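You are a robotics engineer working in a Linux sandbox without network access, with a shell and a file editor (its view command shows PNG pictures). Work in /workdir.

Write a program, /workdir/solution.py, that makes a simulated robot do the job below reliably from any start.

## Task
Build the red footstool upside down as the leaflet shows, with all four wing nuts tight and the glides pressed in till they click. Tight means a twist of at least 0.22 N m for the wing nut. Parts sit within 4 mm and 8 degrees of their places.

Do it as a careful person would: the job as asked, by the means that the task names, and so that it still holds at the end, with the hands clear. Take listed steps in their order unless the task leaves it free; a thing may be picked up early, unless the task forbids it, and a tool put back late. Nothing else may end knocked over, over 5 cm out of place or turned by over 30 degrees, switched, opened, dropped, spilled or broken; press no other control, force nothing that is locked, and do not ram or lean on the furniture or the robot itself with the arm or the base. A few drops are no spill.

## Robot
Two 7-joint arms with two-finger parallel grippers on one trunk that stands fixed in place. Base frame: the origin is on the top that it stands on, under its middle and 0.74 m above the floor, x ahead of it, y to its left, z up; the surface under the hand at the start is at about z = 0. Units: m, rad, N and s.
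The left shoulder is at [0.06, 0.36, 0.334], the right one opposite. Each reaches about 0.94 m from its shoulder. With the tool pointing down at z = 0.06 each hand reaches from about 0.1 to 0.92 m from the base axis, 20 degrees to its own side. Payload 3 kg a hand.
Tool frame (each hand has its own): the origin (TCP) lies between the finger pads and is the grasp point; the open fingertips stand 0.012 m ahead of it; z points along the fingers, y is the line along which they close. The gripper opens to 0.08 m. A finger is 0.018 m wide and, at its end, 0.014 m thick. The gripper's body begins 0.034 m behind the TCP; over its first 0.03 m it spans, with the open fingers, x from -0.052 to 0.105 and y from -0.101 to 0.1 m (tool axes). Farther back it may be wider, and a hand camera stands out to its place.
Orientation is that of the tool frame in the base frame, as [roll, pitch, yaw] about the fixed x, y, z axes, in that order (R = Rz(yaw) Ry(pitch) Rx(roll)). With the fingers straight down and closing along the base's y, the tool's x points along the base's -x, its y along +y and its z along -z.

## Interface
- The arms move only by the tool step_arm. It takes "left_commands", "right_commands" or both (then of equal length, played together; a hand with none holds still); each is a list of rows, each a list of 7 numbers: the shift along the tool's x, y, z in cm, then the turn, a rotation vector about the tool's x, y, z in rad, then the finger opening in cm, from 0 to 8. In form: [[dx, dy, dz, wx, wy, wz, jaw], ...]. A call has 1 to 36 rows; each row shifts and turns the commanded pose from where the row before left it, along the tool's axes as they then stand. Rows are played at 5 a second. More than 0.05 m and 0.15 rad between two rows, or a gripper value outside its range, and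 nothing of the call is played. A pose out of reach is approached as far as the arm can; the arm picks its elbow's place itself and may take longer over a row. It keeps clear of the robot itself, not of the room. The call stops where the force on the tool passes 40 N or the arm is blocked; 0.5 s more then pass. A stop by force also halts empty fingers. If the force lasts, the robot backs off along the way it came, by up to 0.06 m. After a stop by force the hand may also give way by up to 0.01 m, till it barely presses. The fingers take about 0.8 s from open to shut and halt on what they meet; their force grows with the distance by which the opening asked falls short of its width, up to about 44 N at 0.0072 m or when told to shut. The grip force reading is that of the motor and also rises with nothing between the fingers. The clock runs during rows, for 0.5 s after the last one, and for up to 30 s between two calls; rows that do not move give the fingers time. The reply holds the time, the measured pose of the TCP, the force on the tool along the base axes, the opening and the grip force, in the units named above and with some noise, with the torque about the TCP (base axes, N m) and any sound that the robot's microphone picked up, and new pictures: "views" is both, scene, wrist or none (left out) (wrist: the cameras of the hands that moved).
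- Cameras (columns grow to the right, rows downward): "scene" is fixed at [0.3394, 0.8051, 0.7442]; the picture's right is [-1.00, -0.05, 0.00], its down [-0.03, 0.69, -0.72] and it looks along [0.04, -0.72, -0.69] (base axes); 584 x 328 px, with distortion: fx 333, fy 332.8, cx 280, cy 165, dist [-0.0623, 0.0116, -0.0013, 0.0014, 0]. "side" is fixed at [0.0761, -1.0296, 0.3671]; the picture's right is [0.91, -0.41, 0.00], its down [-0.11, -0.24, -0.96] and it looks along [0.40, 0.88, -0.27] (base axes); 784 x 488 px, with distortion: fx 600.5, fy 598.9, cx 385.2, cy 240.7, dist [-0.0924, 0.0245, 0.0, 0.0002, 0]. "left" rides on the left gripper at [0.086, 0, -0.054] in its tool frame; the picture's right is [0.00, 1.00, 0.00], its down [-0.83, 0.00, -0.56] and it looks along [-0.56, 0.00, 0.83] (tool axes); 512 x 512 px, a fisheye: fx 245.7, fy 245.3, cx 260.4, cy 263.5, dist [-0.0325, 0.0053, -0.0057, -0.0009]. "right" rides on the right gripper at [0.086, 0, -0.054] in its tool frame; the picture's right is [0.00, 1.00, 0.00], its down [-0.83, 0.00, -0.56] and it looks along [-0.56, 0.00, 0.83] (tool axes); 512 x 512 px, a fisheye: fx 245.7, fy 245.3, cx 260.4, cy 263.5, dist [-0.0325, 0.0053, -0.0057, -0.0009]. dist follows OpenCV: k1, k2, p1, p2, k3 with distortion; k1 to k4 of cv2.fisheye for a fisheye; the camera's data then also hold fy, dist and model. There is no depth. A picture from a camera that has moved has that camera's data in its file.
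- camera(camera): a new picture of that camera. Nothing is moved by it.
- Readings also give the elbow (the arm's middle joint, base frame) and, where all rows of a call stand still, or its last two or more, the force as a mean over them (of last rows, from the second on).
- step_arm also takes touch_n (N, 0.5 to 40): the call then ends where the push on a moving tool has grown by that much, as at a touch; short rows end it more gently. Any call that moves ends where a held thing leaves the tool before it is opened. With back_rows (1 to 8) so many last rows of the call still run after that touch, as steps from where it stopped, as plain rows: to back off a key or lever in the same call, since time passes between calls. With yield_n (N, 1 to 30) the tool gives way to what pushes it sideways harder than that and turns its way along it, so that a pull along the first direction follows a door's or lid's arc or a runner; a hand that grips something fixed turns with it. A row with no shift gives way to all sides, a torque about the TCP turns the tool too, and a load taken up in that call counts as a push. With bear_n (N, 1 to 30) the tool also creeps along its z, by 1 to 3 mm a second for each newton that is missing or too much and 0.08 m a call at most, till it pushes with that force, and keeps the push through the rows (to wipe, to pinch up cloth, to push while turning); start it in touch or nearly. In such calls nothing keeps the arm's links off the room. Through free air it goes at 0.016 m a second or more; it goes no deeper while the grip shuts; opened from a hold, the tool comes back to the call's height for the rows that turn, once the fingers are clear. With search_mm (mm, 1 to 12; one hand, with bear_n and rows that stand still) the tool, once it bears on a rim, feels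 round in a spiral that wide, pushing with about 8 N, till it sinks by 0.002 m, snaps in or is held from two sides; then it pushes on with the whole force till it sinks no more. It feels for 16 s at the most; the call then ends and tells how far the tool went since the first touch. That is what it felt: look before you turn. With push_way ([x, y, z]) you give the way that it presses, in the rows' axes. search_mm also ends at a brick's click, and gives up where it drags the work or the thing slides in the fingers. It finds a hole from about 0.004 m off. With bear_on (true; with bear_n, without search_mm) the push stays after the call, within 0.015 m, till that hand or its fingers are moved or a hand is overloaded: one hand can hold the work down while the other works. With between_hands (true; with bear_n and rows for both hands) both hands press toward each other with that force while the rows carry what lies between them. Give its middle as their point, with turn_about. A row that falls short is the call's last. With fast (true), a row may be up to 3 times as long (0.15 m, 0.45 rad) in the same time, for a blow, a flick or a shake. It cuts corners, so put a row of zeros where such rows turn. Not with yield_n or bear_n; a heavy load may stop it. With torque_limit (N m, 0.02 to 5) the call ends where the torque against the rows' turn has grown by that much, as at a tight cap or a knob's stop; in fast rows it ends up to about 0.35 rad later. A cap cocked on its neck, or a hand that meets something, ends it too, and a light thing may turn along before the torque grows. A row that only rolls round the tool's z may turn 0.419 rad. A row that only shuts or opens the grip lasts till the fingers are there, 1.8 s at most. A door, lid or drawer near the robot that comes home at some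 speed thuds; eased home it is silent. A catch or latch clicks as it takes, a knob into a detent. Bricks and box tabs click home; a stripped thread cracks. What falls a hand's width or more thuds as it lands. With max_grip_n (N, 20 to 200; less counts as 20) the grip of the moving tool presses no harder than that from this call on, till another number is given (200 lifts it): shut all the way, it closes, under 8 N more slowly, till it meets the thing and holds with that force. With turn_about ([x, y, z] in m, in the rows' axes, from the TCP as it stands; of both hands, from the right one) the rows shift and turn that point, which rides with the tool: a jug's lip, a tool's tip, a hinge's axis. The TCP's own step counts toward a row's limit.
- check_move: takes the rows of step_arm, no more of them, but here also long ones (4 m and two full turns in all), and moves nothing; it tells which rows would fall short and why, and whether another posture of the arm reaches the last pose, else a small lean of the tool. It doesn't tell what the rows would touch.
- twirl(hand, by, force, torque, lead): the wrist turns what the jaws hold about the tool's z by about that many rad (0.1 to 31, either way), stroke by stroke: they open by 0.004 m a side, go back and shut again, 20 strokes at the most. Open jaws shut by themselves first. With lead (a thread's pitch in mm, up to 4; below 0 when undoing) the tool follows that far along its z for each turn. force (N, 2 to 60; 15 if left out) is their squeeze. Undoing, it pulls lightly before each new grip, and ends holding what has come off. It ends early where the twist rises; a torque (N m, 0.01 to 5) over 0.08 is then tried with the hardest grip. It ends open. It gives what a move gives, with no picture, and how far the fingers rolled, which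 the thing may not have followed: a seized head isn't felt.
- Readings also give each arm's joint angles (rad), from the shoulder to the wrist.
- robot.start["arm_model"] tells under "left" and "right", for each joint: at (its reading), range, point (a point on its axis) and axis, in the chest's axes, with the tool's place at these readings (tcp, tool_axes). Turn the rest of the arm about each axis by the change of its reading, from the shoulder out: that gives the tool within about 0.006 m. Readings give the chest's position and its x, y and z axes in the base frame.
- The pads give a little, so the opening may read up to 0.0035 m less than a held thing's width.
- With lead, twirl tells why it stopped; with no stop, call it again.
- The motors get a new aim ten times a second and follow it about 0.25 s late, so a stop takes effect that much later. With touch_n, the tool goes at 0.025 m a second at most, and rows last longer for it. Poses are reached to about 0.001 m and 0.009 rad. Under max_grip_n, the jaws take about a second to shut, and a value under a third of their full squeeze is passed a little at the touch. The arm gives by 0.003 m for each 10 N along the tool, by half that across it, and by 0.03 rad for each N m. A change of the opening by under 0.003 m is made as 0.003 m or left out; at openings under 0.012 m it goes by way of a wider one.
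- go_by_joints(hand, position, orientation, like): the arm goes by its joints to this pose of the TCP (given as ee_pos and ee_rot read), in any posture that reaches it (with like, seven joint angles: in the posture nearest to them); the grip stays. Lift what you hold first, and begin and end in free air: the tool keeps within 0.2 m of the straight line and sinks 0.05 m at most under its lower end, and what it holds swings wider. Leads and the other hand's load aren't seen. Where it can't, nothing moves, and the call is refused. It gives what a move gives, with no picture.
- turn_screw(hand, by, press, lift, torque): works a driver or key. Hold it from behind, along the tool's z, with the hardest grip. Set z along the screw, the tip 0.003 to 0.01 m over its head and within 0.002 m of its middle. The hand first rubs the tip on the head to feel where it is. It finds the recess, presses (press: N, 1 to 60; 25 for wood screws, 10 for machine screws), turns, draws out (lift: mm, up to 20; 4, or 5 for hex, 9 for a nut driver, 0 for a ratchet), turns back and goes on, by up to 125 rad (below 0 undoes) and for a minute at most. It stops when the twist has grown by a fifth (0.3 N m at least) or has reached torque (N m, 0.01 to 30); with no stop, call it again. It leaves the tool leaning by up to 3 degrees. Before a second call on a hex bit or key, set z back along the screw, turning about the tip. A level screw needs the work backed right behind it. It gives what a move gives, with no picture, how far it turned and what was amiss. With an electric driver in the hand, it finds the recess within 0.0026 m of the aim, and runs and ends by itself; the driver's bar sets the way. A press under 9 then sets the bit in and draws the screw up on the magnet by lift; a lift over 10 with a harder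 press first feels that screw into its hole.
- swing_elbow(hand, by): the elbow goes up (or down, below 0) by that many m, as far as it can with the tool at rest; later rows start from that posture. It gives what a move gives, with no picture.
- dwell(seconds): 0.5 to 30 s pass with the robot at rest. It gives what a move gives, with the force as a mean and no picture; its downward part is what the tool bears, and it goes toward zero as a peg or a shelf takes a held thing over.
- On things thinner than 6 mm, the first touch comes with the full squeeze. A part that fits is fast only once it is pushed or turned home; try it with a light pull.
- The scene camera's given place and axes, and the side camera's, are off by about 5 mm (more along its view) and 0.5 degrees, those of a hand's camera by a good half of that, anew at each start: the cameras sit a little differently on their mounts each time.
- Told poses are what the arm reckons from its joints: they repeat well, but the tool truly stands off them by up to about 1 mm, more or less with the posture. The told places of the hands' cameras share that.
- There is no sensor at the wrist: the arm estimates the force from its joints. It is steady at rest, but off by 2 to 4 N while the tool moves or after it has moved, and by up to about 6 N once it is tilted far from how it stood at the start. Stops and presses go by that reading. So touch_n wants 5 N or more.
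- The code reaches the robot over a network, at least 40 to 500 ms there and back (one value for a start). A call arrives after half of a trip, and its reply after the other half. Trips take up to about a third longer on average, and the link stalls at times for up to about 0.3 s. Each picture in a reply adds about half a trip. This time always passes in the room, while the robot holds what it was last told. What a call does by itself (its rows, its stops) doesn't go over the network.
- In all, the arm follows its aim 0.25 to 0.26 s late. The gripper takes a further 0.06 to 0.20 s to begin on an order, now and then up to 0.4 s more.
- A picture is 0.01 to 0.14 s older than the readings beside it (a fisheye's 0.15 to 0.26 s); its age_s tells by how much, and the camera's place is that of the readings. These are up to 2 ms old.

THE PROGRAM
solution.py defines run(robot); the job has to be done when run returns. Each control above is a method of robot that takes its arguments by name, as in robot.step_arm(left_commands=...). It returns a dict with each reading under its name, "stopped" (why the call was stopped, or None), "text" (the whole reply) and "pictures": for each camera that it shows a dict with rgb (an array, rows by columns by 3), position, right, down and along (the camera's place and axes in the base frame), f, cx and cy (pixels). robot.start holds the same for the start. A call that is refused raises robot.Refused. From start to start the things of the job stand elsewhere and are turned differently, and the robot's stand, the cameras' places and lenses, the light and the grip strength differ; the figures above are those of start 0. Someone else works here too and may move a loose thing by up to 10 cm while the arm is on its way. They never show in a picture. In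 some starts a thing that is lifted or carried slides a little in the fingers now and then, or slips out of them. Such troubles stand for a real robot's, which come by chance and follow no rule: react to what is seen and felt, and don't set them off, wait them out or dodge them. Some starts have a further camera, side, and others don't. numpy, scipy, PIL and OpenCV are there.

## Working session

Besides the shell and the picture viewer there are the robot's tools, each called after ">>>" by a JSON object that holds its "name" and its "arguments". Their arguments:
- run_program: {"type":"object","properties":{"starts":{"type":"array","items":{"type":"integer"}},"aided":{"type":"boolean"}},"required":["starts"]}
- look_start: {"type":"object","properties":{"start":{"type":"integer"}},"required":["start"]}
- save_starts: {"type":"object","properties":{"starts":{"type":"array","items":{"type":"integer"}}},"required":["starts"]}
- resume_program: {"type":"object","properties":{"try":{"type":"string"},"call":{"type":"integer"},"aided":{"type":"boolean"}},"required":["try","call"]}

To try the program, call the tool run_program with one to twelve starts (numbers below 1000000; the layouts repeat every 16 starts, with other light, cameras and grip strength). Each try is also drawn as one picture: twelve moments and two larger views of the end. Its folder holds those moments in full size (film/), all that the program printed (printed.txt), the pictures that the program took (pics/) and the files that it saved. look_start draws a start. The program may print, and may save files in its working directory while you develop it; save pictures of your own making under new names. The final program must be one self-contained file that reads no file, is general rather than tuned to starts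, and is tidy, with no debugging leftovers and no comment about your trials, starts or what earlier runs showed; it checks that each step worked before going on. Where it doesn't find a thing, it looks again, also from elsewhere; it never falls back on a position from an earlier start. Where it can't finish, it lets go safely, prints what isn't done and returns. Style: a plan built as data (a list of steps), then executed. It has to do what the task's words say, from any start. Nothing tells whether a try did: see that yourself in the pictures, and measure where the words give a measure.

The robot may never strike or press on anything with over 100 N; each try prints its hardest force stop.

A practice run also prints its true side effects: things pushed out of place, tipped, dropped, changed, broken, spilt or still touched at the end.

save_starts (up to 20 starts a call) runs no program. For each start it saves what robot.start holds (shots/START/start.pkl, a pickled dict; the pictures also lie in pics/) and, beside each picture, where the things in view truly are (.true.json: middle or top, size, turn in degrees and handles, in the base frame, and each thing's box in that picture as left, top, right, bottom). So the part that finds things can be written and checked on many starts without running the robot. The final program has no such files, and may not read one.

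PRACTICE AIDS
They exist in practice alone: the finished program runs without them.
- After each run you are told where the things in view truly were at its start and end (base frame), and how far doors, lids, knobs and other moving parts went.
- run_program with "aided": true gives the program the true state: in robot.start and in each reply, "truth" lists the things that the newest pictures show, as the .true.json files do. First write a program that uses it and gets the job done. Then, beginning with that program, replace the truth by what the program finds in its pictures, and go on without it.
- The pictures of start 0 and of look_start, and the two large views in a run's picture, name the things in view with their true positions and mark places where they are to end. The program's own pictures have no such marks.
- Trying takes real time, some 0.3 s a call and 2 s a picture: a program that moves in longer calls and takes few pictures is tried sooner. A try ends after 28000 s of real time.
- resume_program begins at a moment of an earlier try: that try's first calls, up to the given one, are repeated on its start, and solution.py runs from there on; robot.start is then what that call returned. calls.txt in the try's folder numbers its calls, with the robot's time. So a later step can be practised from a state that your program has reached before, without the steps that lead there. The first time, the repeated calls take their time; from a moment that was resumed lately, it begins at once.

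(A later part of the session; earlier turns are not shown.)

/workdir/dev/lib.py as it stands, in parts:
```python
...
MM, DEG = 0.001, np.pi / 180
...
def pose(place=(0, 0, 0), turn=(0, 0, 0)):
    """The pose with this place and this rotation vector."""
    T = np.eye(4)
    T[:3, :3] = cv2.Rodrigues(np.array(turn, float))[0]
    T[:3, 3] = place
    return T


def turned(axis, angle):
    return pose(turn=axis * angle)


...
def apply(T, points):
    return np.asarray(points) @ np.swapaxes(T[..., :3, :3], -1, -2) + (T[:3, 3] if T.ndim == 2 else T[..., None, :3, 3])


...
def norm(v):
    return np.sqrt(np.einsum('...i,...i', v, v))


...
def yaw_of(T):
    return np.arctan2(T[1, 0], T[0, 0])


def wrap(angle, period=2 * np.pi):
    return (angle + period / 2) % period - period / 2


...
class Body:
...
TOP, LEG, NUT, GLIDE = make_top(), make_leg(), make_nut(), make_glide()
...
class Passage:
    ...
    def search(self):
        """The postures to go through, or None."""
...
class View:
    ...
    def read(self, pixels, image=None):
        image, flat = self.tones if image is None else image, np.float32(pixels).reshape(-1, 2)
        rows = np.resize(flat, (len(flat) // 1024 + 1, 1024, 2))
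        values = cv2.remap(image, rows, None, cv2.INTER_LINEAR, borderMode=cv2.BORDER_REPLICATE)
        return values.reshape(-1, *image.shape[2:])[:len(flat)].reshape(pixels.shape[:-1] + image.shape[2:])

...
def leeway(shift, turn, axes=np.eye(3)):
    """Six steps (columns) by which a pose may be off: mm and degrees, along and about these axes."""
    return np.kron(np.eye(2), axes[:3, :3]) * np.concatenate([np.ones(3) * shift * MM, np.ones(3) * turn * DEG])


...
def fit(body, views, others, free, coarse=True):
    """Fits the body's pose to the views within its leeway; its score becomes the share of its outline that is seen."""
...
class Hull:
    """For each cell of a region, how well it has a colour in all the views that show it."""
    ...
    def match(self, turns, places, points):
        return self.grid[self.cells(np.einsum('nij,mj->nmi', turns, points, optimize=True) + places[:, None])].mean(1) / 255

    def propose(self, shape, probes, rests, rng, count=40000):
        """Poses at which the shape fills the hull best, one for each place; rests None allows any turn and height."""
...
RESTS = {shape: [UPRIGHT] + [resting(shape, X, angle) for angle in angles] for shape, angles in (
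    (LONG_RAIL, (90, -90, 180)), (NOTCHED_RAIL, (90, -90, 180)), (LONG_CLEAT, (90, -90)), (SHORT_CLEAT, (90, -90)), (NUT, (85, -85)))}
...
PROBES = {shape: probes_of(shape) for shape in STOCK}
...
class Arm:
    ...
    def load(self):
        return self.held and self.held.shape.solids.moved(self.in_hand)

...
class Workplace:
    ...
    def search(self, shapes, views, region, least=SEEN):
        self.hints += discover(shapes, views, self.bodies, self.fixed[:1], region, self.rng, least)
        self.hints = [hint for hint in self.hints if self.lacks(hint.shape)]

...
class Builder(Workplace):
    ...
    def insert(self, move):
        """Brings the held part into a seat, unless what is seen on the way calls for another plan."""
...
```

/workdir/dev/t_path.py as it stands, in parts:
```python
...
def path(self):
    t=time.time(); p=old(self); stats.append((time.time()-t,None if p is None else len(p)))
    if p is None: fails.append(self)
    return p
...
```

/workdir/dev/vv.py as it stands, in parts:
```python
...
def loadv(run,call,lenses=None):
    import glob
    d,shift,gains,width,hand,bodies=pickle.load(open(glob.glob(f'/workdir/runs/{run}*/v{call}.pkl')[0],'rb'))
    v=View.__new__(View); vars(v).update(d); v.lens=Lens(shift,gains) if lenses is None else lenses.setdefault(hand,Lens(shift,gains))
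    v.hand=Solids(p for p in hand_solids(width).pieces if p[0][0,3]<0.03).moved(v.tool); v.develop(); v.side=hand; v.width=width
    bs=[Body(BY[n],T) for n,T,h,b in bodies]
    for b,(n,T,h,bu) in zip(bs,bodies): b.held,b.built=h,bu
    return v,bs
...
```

```bash
cd /workdir && cat runs/033_start30/log.txt | sed 's/step_ar //; s/ M \[[^]]*\]//; s/  */ /g' | cut -c1-250 | tail -36
```

```text
#47 t114.8 l go_by_j p [ 150.6 -159.1 88.9] F [-0.5 0.9 0.2] w0.0 g32.9 
#48 t116.1 l left_=2 views=wrist p [ 150.6 -159. 88.8] F [-0.4 0.9 0.1] w0.0 g32.5 
 refit short cleat score 0.88 at [ 150.71 -158.93 0.01] yaw -96.9 tilt 0.0 moved [-0.12 0.04 -0. ] [-0. -0. -0.02]
#49 t119.6 l left_=12 touch=10 p [ 150.7 -159.3 31.3] F [-1.6 0.9 3.3] w0.0 g32.2 
#50 t122.5 l left_=14 touch=5 p [ 150.7 -159.1 24.2] F [-1.5 1.1 4.1] w0.0 g32.9 stopped in row 10 (left hand): TOUCH 
#51 t124.1 l left_=3 p [ 150.7 -159.1 24.2] F [-1.4 1.2 3.9] w0.0 g32.8 
#52 t125.6 l left_=4 bear_=8 p [ 141.7 -158.4 24.1] F [-1.9 1.3 1.6] w0.0 g0.0 stopped in row 4 (left hand): the force on the tool passed its limit at 40 N (the readings are from after the stop) stops so far: 1, the hardest at 40 N
#53 t127.1 l left_=3 p [ 142. -158.5 24.1] F [-1.6 1.1 1.3] w0.0 g0.1 stops so far: 1, the hardest at 40 N
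#54 t129.0 l left_=5 p [ 141.6 -159. 88.8] F [-1.4 -0.4 2.5] w0.0 g0.1 stops so far: 1, the hardest at 40 N
#55 t130.3 l left_=2 views=wrist p [ 141.6 -159. 88.6] F [-1.4 -0.4 2.5] w0.0 g0.1 stops so far: 1, the hardest at 40 N
 refit short cleat score 0.89 at [ 148.79 -159.25 -0.04] yaw -96.8 tilt 0.0 moved [ 0.43 18.13 -0.05] [-0. -0. 0.13]
 refit short cleat score 0.89 at [ 148.8 -159.24 -0.03] yaw -96.8 tilt 0.0 moved [ 0.53 -1.85 -0.04] [-0. -0. 0.13]
DRAG short cleat asked [-19.87 2.29 0. ] got [-1.9 -0.3 -0.04] [0. 0. 0.13] 0.8911352318589851
#56 go_by_joints REFUSED it found no way there; nothing moved [ 1.33 0.36 0.08 2.31 -0.07 0.47 -1.68] [ 1.33 0.54 0.05 1.98 0.47 0.76 -2.13]
#57 t133.2 l go_by_j p [ 139.9 -192.1 259.1] F [-1.1 -1.1 1. ] w0.0 g0.1 stops so far: 1, the hardest at 40 N
#58 go_by_joints REFUSED it found no way there; nothing moved [ 1.27 0.13 0.12 2.09 0.18 0.97 -1.85] [ 1.33 0.51 0.05 2.01 0.42 0.74 -2.09]
#59 t135.2 l go_by_j p [ 164.2 -212. 161.1] F [0.3 0.5 2.6] w0.0 g0.0 stops so far: 1, the hardest at 40 N
#60 go_by_joints REFUSED it found no way there; nothing moved [ 1.3 0.37 0.02 2.02 0.39 0.87 -2.04] [ 1.33 0.54 0.05 1.98 0.47 0.76 -2.13]
#61 go_by_joints REFUSED it found no way there; nothing moved [ 1.3 0.37 0.02 2.02 0.39 0.87 -2.04] [ 1.33 0.54 0.05 1.98 0.47 0.76 -2.13]
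#62 go_by_joints REFUSED it found no way there; nothing moved [ 1.3 0.37 0.02 2.02 0.39 0.87 -2.04] [ 1.33 0.54 0.05 1.98 0.47 0.76 -2.13]
#63 go_by_joints REFUSED it found no way there; nothing moved [ 1.3 0.37 0.02 2.02 0.39 0.87 -2.04] [ 1.33 0.54 0.05 1.98 0.47 0.76 -2.13]
!! TROUBLE the left arm finds no free path < <module> run drag travel follow_path
Traceback (most recent call last):
 File "solution.py", line 2387, in run
 drag(c, CLEAT_TOP, ax * 0.03, 180, -20, 6, 0.07, bear=False)
 ~~~~^^^^^^^^^^^^^^^^^^^^^^^^^^^^^^^^^^^^^^^^^^^^^^^^^^^^^^^^
 File "solution.py", line 2376, in drag
 arm.fingers(0); shop.travel(arm, q); shop.see(body, [shop.look(arm)]); before = body.T
 ~~~~~~~~~~~^^^^^^^^
 File "solution.py", line 1589, in travel
 self.follow_path(arm, q)
 ~~~~~~~~~~~~~~~~^^^^^^^^
 File "solution.py", line 1582, in follow_path
 raise Trouble(f'the {arm.hand} arm finds no free path')
<run_path>.Trouble: the left arm finds no free path
```

```bash
cd /workdir && cat runs/033_start30/log.txt | sed 's/step_ar //; s/  */ /g' | cut -c1-200 | head -16; grep "^#52" runs/033_start30/log.txt | cut -c1-600
```

```text
#36 t91.6 l left_=1 p [452.2 406.7 240.3] F [-1.4 -0.1 1. ] M [0.06 0.02 0.11] w0.0 g32.7 
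#37 t95.0 l go_by_j p [419. 44.1 206.3] F [-0.1 2.7 2.4] M [-0.28 0.05 -0.01] w0.0 g32.7 
#38 t97.7 l go_by_j p [ 146. -157.5 88.9] F [1.4 0. 0.9] M [0. 0.23 0.09] w0.0 g33.0 
#39 t98.9 l left_=2 views=wrist p [ 145.9 -157.2 88.8] F [0.7 0.3 1.2] M [-0.02 0.1 -0.03] w0.0 g32.6 
 refit short cleat score 0.88 at [ 146.86 -157.9 0.05] yaw -96.5 tilt 0.0 moved [ 0.5 1.21 -0. ] [-0. -0. 0.11]
#40 t102.5 l left_=12 touch=10 p [ 145.8 -157.2 31.2] F [-1.4 0.5 1.6] M [0.02 0. 0.2 ] w0.0 g32.7 
#41 t105.3 l left_=14 touch=6 p [ 145.8 -157.7 24.4] F [-1.4 0.6 4.3] M [-0.01 -0.1 0.11] w0.0 g31.8 stopped in row 9 (left hand): TOUCH 
#42 t106.9 l left_=3 p [ 145.8 -157.7 24.4] F [-1.2 0.5 4.3] M [-0.01 -0.11 0.11] w0.0 g33.1 
#43 t108.6 l left_=4 touch=20 p [ 166.1 -159.6 24.3] F [-1.2 -0.9 3.3] M [ 0.11 -0.18 0.03] w0.0 g32.7 
#44 t110.1 l left_=3 p [ 165.8 -159.7 24.4] F [-1.1 -0.9 3.3] M [ 0.1 -0.18 0.03] w0.0 g32.7 
#45 t112.0 l left_=5 p [ 165.1 -159.3 88.8] F [-0.7 -0.3 -0.3] M [-0.01 0.05 0.05] w0.0 g32.6 
#46 t113.3 l left_=2 views=wrist p [ 165.1 -159.5 88.6] F [-0.8 -0.3 -0.2] M [-0.01 0.05 0.05] w0.0 g33.2 
 refit short cleat score 0.86 at [ 150.65 -159.05 0.01] yaw -96.9 tilt 0.0 moved [ 0.67 -16.11 -0.03] [-0.01 -0.04 -0.42]
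 refit short cleat score 0.86 at [ 150.65 -159.04 0.03] yaw -96.9 tilt 0.0 moved [ 0.71 3.9 -0.01] [-0. -0.01 -0.45]
DRAG short cleat asked [19.87 -2.29 -0. ] got [ 3.79 -1.14 -0.03] [-0.04 0.01 -0.42] 0.856456426977618
#47 t114.8 l go_by_j p [ 150.6 -159.1 88.9] F [-0.5 0.9 0.2] M [0.03 0.05 0.01] w0.0 g32.9 
#52 t125.6 l step_ar left_=4 bear_=8 p [ 141.7 -158.4   24.1] F [-1.9  1.3  1.6] M [-0.14 -0.08  0.04] w0.0 g0.0 stopped in row 4 (left hand): the force on the tool passed its limit at 40 N (the readings are from after the stop) stops so far: 1, the hardest at 40 N
```

```bash
cd /workdir; python3 - <<'E'
import json,glob
for n in range(16):
    seen={}
    for f in glob.glob(f'/workdir/shots/{n}/pics/*.true.json'):
        d=json.load(open(f)); d=d if isinstance(d,list) else d.get('things',d)
        for t in d:
            if 'cleat' in t['name'] or 'top' in t['name']: seen[t['name']]=t
    print(n,' | '.join(f"{k[:12]} {v.get('middle')[:2]} {v.get('turn', v.get('turned'))}" for k,v in sorted(seen.items())))
print(v if (v:=list(seen.values())[0]) else '')
E
```

```text
Traceback (most recent call last):
  File "<stdin>", line 8, in <module>
  File "<stdin>", line 8, in <genexpr>
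TypeError: 'NoneType' object is not subscriptable
```

```bash
cd /workdir && python3 - <<'E'
import json,glob
for n in range(16):
    seen={}
    for f in glob.glob(f'/workdir/shots/{n}/pics/*.true.json'):
        d=json.load(open(f)); d=d if isinstance(d,list) else d.get('things',d)
        for t in d:
            if 'cleat' in t['name'] or 'top' in t['name']: seen[t['name']]=t
    if n==0: print(list(seen.values())[0])
    def g(v): return [x for k,x in v.items() if k not in ('name','box','size','handles','box_px')][:2]
    print(n,' | '.join(f"{k[:5]} {g(v)}" for k,v in sorted(seen.items())))
E
```

```text
{'name': 'padded footstool top', 'centre': [0.372, -0.058, 0.069], 'size': [0.29, 0.22, 0.138], 'yaw': -89.0, 'tilt': 0, 'foot_top_z': [0.0, 0.138], 'box': [5, 8, 177, 176]}
0 long  [[0.247, -0.346, 0.006], 115.0] | padde [[0.372, -0.058, 0.069], -89.0] | short [[0.176, -0.11, 0.006], 66.0]
1 long  [[0.323, -0.37, 0.006], -71.0] | padde [[0.336, -0.069, 0.069], -86.0] | short [[0.195, -0.311, 0.006], 52.0]
2 long  [[0.307, -0.42, 0.006], -86.0] | padde [[0.252, -0.081, 0.069], -176.0] | short [[0.192, -0.406, 0.006], 103.0]
3 long  [[0.255, -0.431, 0.006], 1.0] | padde [[0.341, -0.062, 0.069], -90.0] | short [[0.05, -0.215, 0.006], -14.0]
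4 long  [[0.314, -0.512, 0.006], -90.0] | padde [[0.362, -0.204, 0.069], -92.0] | short [[0.186, -0.509, 0.006], 44.0]
5 long  [[0.374, -0.475, 0.006], 16.0] | padde [[0.358, -0.02, 0.069], -90.0] | short [[0.151, -0.218, 0.006], -58.0]
6 long  [[0.14, -0.199, 0.006], -104.0] | padde [[0.377, 0.046, 0.069], -159.0] | short [[0.221, -0.393, 0.006], -99.0]
7 long  [[0.368, -0.221, 0.006], -108.0] | padde [[0.358, 0.08, 0.069], -90.0] | short [[0.225, -0.256, 0.006], 73.0]
8 long  [[0.293, -0.27, 0.006], 98.0] | padde [[0.339, 0.038, 0.069], -92.0] | short [[0.142, -0.161, 0.006], -8.0]
9 long  [[0.214, -0.441, 0.006], -1.0] | padde [[0.381, -0.161, 0.069], -87.0] | short [[0.12, -0.181, 0.006], 79.0]
10 long  [[0.29, -0.601, 0.006], 106.0] | padde [[0.347, -0.175, 0.069], -94.0] | short [[0.19, -0.291, 0.006], 95.0]
11 long  [[0.311, -0.298, 0.006], -88.0] | padde [[0.364, 0.016, 0.069], -90.0] | short [[0.191, -0.163, 0.006], -109.0]
12 long  [[0.255, -0.223, 0.006], -90.0] | padde [[0.309, 0.074, 0.069], -85.0] | short [[0.01, -0.22, 0.006], -42.0]
13 long  [[0.291, -0.602, 0.006], 0.0] | padde [[0.358, -0.149, 0.069], -92.0] | short [[0.184, -0.456, 0.006], -36.0]
14 long  [[0.293, -0.279, 0.006], -101.0] | padde [[0.372, 0.005, 0.069], -89.0] | short [[0.147, -0.157, 0.006], 84.0]
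15 long  [[0.279, -0.45, 0.006], -87.0] | padde [[0.292, -0.117, 0.069], -88.0] | short [[0.187, -0.427, 0.006], 88.0]
```

```bash
cd /workdir && sed -n '1545,1607p' runs/032_start18/log.txt | sed 's/step_ar //; s/ M \[[^]]*\]//; s/ F \[[^]]*\]//; s/  */ /g' | cut -c1-150 | grep -vE "go_by_j" | head -42
```

```text
#1012 t2103.8 r right=11 touch=10 p [ 598.3 -432.2 34.9] w22.0 g39.9 
#1013 t2106.4 r right=9 touch=6 p [ 598.6 -432.6 25.1] w22.0 g39.8 
#1014 t2107.6 r right=1 p [ 598.6 -432.6 25. ] w31.2 g0.1 
#1015 t2109.1 r right=4 p [ 598.6 -432.6 88.6] w31.2 g0.1 
#1016 t2110.3 r right=2 views=wrist p [ 598.7 -432.6 88.3] w31.2 g0.0 
 refit glide score 0.48 at [ 598.64 -434.03 0. ] yaw -120.0 tilt 0.0 moved [4.17 0.83 0. ] [-0. 0. 0.]
!! TROUBLE the glide does not go in < dev_run carry_out action set_in insert
-- review [ 598.7 -432.6 88.3]
#1018 t2114.4 r right=2 views=wrist p [ 598.6 -400.8 240.3] w31.2 g0.0 
#1020 t2118.0 r right=2 views=wrist p [ 478.7 -363.1 320.5] w31.2 g0.0 
#1022 t2122.1 r right=2 views=wrist p [ 566.7 -432.5 240.4] w31.2 g0.0 
 refit glide score 0.62 at [ 597.6 -432.16 -0.01] yaw -120.0 tilt 0.0 moved [-1.09 -1.83 -0.01] [ 0. -0. -0.]
 hints []
-- choose glide: r0.5 x0 z24 p-0 w24 d4 from [ 598. -432. -0.] to [368. -9. 222.] (0.1s)
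#1023 t2123.5 r right=1 p [ 566.7 -432.5 240.3] w39.1 g0.1 
#1025 t2128.8 r right=2 views=wrist p [ 597.6 -432. 89. ] w39.1 g0.1 
 refit glide score 0.46 at [ 599.31 -434.27 -0.01] yaw 136.2 tilt 0.0 moved [-2.69 0.34 -0. ] [ 0. 0. -0.]
#1026 t2131.3 r right=8 touch=10 p [ 599. -433.3 53.6] w39.1 g0.0 
#1027 t2132.6 r right=2 views=wrist p [ 598.9 -433.4 53.8] w39.1 g0.2 
 refit glide score 0.37 at [ 599.13 -434.76 -0.01] yaw 136.2 tilt 0.0 moved [-0.22 0.47 -0. ] [ 0. 0. -0.]
#1028 t2134.9 r right=7 touch=10 p [ 598.8 -434.4 23.7] w39.1 g0.0 
#1029 t2136.2 r right=1 p [ 599.4 -434.7 26.1] w10.3 g40.1 
!! TROUBLE the fingers missed the glide < dev_run carry_out action set_in take
#1030 t2138.3 r right=1 p [ 599.3 -434.6 26.3] w19.2 g0.0 
#1031 t2140.0 r right=5 p [ 598. -434.6 88.4] w19.2 g0.0 
#1032 t2141.1 r right=1 p [ 599.8 -434.8 88.8] w19.2 g0.0 
-- review [ 599.4 -434.7 26.1]
#1034 t2144.0 r right=2 views=wrist p [ 626.9 -450.6 240.4] w19.2 g0.1 
#1036 t2147.4 r right=2 views=wrist p [ 599.2 -572.7 319.6] w19.2 g0.0 
#1038 t2150.7 r right=2 views=wrist p [ 583.2 -461.8 239.9] w19.2 g0.0 
 refit glide score 0.26 at [ 594.26 -436.31 -0.01] yaw 136.2 tilt 0.0 moved [ 2.44 4.5 -0. ] [-0. 0. 0.]
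 hints [('glide', [594.0, -436.0, 11.0], 0.27), ('glide', [600.0, -430.0, 11.0], 0.28), ('glide', [599.0, -430.0, 11.0], 0.36), ('glide', [598.0, -436
-- review [ 595.18 -434.6 9.03]
#1040 t2155.6 r right=2 views=wrist p [ 475.1 -503.6 320. ] w19.2 g0.0 
#1042 t2158.7 r right=2 views=wrist p [ 579.5 -461.8 239.9] w19.2 g0.2 
#1044 t2163.1 r right=2 views=wrist p [ 622.3 -449.7 239.9] w19.2 g0.1 
 hints [('glide', [606.0, -194.0, 73.0], 0.21), ('glide', [614.0, -200.0, 61.0], 0.18), ('glide', [608.0, -194.0, 70.0], 0.22), ('glide', [621.0, -196
-- review [ 594.85 -436.3 13.23]
#1046 t2167.7 r right=2 views=wrist p [ 594.1 -436.4 160.1] w19.2 g0.0 
#1048 t2170.6 r right=2 views=wrist p [ 672.8 -481.5 240. ] w19.2 g0.1 
#1050 t2175.0 r right=2 views=wrist p [ 594.7 -435.9 160. ] w19.2 g0.1 
 hints [('glide', [606.0, -194.0, 73.0], 0.21), ('glide', [614.0, -200.0, 61.0], 0.18), ('glide', [608.0, -194.0, 70.0], 0.22), ('glide', [621.0, -196
```

```bash
cd /workdir && OMP_NUM_THREADS=1 python3 dev/vv.py 032_start18 0.65 0 1016:256:250:200 1027:256:290:200 1034:256:180:200 1046:256:180:200 1048:256:200:200 1050:256:180:200
```

```text
(no output)
```

View /workdir/pics/tmp.png

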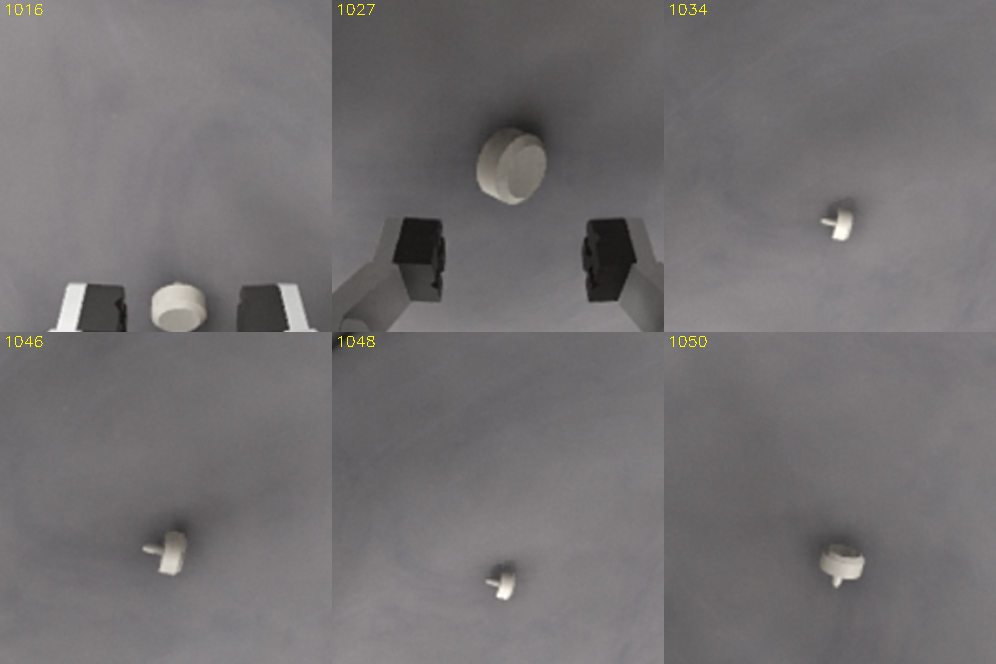

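```bash
cd /workdir && cat > dev/t_small.py <<'E'
import sys; sys.path.insert(0,'/workdir/dev')
from vv import *
def rests_fit(shape, place, views, others, step=30):
    out=[]
    for k,rest in enumerate(RESTS[shape]):
        best=None
        for yaw in range(0,360,step) if abs(rest[2,2])<0.99 or shape is not GLIDE else [0]:
            T=pose((*place[:2],0),Z*yaw*DEG)@pose(apply(rest,shape.middle)*(-1,-1,0))@rest
            b=fit(Body(shape,T),views,others,leeway((3,3,0.1),(0.05,0.05,10)))
            if best is None or b.score>best.score: best=b
        out.append(best)
    return out
if __name__=='__main__':
  for calls,place in (((1046,1048,1050),(0.595,-0.436)),((1034,1036,1038),(0.595,-0.436)),((1018,1020,1022),(0.598,-0.432)),((1016,),(0.598,-0.432)),((1025,),(0.598,-0.432)),((1027,),(0.598,-0.432)),((945,),(0.285,0.197)),((947,),(0.285,0.197))):
    vs=[loadv('032_start18',c) for c in calls]; views=[v for v,_ in vs]; others=[b for b in vs[0][1] if b.shape is not GLIDE]
    t=time.time(); r=rests_fit(GLIDE,np.array(place),views,others)
    print(calls,[f'{b.score:.2f} {(b.middle*1000).round()}' for b in r],f'{time.time()-t:.1f}s')
    if len(calls)>1:
        h=Hull(views,'white',others,((*(np.array(place)-0.3),0),(*(np.array(place)+0.3),0.26)))
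        near=h.points[norm(h.points[:,:2]-place)<0.03]; print('   hull',len(h.points),len(near),near.mean(0) if len(near) else '')
        for rests in [[r] for r in RESTS[GLIDE]]+[None]:
            P=h.propose(GLIDE,PROBES[GLIDE],rests,np.random.default_rng(0)); print('     ',[(k,(apply(T,GLIDE.middle)*1000).round().tolist()) for k,T in enumerate(P) if norm(T[:2,3]-place)<0.04],len(P))
E
OMP_NUM_THREADS=1 python3 dev/t_small.py
```

```text
(1046, 1048, 1050) ['0.22 [ 595. -436.   11.]', '0.33 [ 600. -433.    9.]', '0.60 [ 600. -430.   12.]', '0.28 [ 598. -431.   11.]'] 0.7s
   hull 409 207 [ 0.596 -0.432  0.02 ]
      [(0, [593.0, -432.0, 11.0])] 1
      [(0, [598.0, -429.0, 9.0])] 1
      [(0, [595.0, -435.0, 12.0])] 1
      [(0, [595.0, -431.0, 11.0])] 1
      [(0, [592.0, -435.0, 18.0]), (1, [595.0, -420.0, 5.0]), (2, [605.0, -430.0, 33.0])] 3
(1034, 1036, 1038) ['0.29 [ 594. -437.   11.]', '0.39 [ 593. -434.    9.]', '0.44 [ 593. -436.   12.]', '0.32 [ 598. -431.   11.]'] 0.7s
   hull 757 275 [ 0.597 -0.432  0.019]
      [(0, [597.0, -433.0, 11.0])] 1
      [(0, [592.0, -432.0, 9.0])] 1
      [(0, [595.0, -435.0, 12.0])] 1
      [(0, [599.0, -428.0, 11.0])] 1
      [(0, [595.0, -432.0, 12.0]), (2, [603.0, -434.0, 31.0])] 4
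(1018, 1020, 1022) ['0.61 [ 597. -432.   11.]', '0.72 [ 601. -429.    9.]', '0.43 [ 599. -430.   12.]', '0.67 [ 599. -432.   11.]'] 0.7s
   hull 9070 562 [ 0.596 -0.431  0.02 ]
      [(0, [597.0, -431.0, 11.0])] 1
      [(0, [601.0, -430.0, 9.0])] 1
      [(0, [600.0, -430.0, 12.0])] 1
      [(0, [600.0, -433.0, 11.0])] 1
      [(0, [603.0, -435.0, 14.0])] 10
(1016,) ['0.49 [ 599. -434.   11.]', '0.63 [ 600. -431.    9.]', '0.28 [ 598. -432.   12.]', '0.72 [ 599. -434.   11.]'] 0.2s
(1025,) ['0.46 [ 599. -434.   11.]', '0.66 [ 600. -430.    9.]', '0.36 [ 600. -433.   12.]', '0.59 [ 596. -430.   11.]'] 0.3s
(1027,) ['0.31 [ 599. -435.   11.]', '0.66 [ 600. -430.    9.]', '0.35 [ 599. -436.   12.]', '0.37 [ 595. -430.   11.]'] 0.3s
(945,) ['0.05 [288. 197.  11.]', '0.82 [277. 198.   9.]', '0.54 [278. 196.  12.]', '0.40 [278. 198.  11.]'] 0.3s
(947,) ['0.06 [289. 194.  11.]', '0.79 [278. 198.   9.]', '0.61 [279. 199.  12.]', '0.22 [280. 198.  11.]'] 0.3s
```

```bash
cd /workdir && cat > dev/t_hover.py <<'E'
import sys,re; sys.path.insert(0,'/workdir/dev')
from vv import *
for run in sys.argv[1:]:
    L=open(f'/workdir/runs/{run}/log.txt').read().split('\n'); out=[]
    for i,l in enumerate(L):
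        if l.startswith('-- prepare'):
            vs=[(j,int(re.match(r'#(\d+)',L[j])[1])) for j in range(i,min(i+40,len(L))) if 'views=wrist' in L[j]][:2]
            if len(vs)<2 or 'nut wing' not in L[vs[1][0]+2]: continue
            m=re.search(r'score ([\d.]+) at \[(.*?)\] yaw (\S+)',L[vs[1][0]+2]); p=np.array(m[2].split(),float)*MM
            v,bs=loadv(run,vs[0][1]); nut=min((b for b in bs if b.shape is NUT),key=lambda b:norm(b.T[:3,3]-p)); others=[b for b in bs if b is not nut]
            fits=sorted((fit(Body(NUT,nut.T@turned(Z,a*DEG)),[v],others,leeway((0.6,0.6,2),(0.5,0.5,8))) for a in range(0,180,20)),key=lambda b:-b.score)
            b=fits[0]; second=max([f.score for f in fits if abs(wrap(yaw_of(f.T)-yaw_of(b.T),np.pi))>0.35])
            out.append(f"{vs[0][1]}: {b.score:.2f}/{second:.2f} vs {m[1]} d{wrap(yaw_of(b.T)-float(m[3])*DEG,np.pi)/DEG:.0f} dz{(b.T[2,3]-p[2])*1000:.1f}")
    print(run,' | '.join(out))
E
(OMP_NUM_THREADS=1 python3 dev/t_hover.py 032_start18 032_start16 & OMP_NUM_THREADS=1 python3 dev/t_hover.py 032_start23 032_start30; wait)
```

```text
032_start23 400: 0.70/0.33 vs 0.47 d1 dz1.2 | 436: 0.34/0.26 vs 0.48 d-1 dz1.8 | 466: 0.37/0.24 vs 0.48 d-2 dz0.4 | 488: 0.64/0.29 vs 0.35 d4 dz-0.1 | 517: 0.48/0.29 vs 0.48 d-3 dz0.4 | 541: 0.32/0.21 vs 0.58 d-5 dz0.6 | 565: 0.26/0.24 vs 0.51 d-12 dz2.0 | 586: 0.43/0.25 vs 0.50 d-0 dz0.3 | 608: 0.58/0.30 vs 0.40 d-0 dz0.1 | 636: 0.44/0.20 vs 0.27 d-12 dz1.0 | 658: 0.31/0.17 vs 0.48 d-1 dz1.1 | 678: 0.44/0.31 vs 0.42 d0 dz-0.1 | 701: 0.45/0.29 vs 0.53 d1 dz0.2 | 722: 0.23/0.14 vs 0.29 d1 dz-0.1 | 744: 0.25/0.16 vs 0.30 d18 dz-0.4 | 764: 0.20/0.16 vs 0.33 d8 dz0.3 | 788: 0.37/0.21 vs 0.47 d-5 dz1.8 | 812: 0.32/0.31 vs 0.48 d-18 dz2.8 | 834: 0.45/0.36 vs 0.40 d4 dz1.2 | 867: 0.39/0.26 vs 0.40 d-3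 dz0.4 | 893: 0.42/0.28 vs 0.51 d2 dz0.6 | 919: 0.28/0.21 vs 0.38 d-17 dz1.1
032_start30 394: 0.74/0.45 vs 0.58 d3 dz-0.4 | 426: 0.51/0.29 vs 0.62 d-2 dz0.9 | 449: 0.63/0.47 vs 0.53 d6 dz-0.3 | 483: 0.49/0.35 vs 0.57 d-1 dz1.3 | 506: 0.58/0.35 vs 0.69 d-2 dz0.6 | 526: 0.59/0.37 vs 0.70 d0 dz0.2 | 547: 0.69/0.40 vs 0.50 d-0 dz0.4 | 580: 0.57/0.40 vs 0.59 d-2 dz-0.4 | 605: 0.52/0.32 vs 0.53 d1 dz0.4 | 627: 0.72/0.48 vs 0.65 d2 dz-1.0 | 659: 0.52/0.34 vs 0.52 d-4 dz0.4
032_start18 417: 0.40/0.34 vs 0.57 d3 dz0.9 | 476: 0.34/0.24 vs 0.49 d-1 dz0.5 | 500: 0.44/0.44 vs 0.66 d1 dz-0.8 | 530: 0.42/0.33 vs 0.46 d-1 dz-0.7 | 552: 0.50/0.39 vs 0.41 d-1 dz1.0 | 587: 0.60/0.39 vs 0.64 d-2 dz-1.2 | 607: 0.60/0.40 vs 0.68 d2 dz1.2 | 628: 0.57/0.33 vs 0.52 d1 dz0.1 | 650: 0.52/0.25 vs 0.59 d1 dz-1.9 | 670: 0.60/0.39 vs 0.66 d1 dz-0.6 | 693: 0.55/0.39 vs 0.57 d1 dz0.3 | 716: 0.51/0.32 vs 0.44 d-11 dz0.4 | 752: 0.41/0.23 vs 0.52 d2 dz-0.1 | 782: 0.54/0.34 vs 0.51 d7 dz0.5 | 837: 0.42/0.26 vs 0.38 d-3 dz1.5 | 853: 0.27/0.19 vs 0.36 d9 dz-0.1 | 880: 0.46/0.35 vs 0.58 d-5 dz-1.9 | 906: 0.58/0.39 vs 0.56 d4 dz-0.6 | 923: 0.51/0.37 vs 0.56 d0 dz-0.1
032_start16 436: 0.76/0.53 vs 0.63 d1 dz0.0 | 468: 0.43/0.34 vs 0.45 d-1 dz0.2 | 488: 0.52/0.34 vs 0.51 d1 dz-0.1 | 509: 0.58/0.42 vs 0.61 d1 dz1.6 | 526: 0.56/0.37 vs 0.56 d1 dz0.1 | 548: 0.58/0.33 vs 0.46 d-9 dz0.5 | 579: 0.50/0.31 vs 0.66 d-0 dz-0.4 | 599: 0.41/0.32 vs 0.66 d4 dz1.1 | 627: 0.50/0.34 vs 0.58 d-1 dz0.1 | 649: 0.68/0.47 vs 0.46 d-2 dz-0.9 | 681: 0.38/0.22 vs 0.53 d2 dz-0.2 | 704: 0.47/0.34 vs 0.66 d4 dz-0.9 | 726: 0.59/0.41 vs 0.62 d0 dz-0.0 | 766: 0.54/0.41 vs 0.55 d1 dz-0.6
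```

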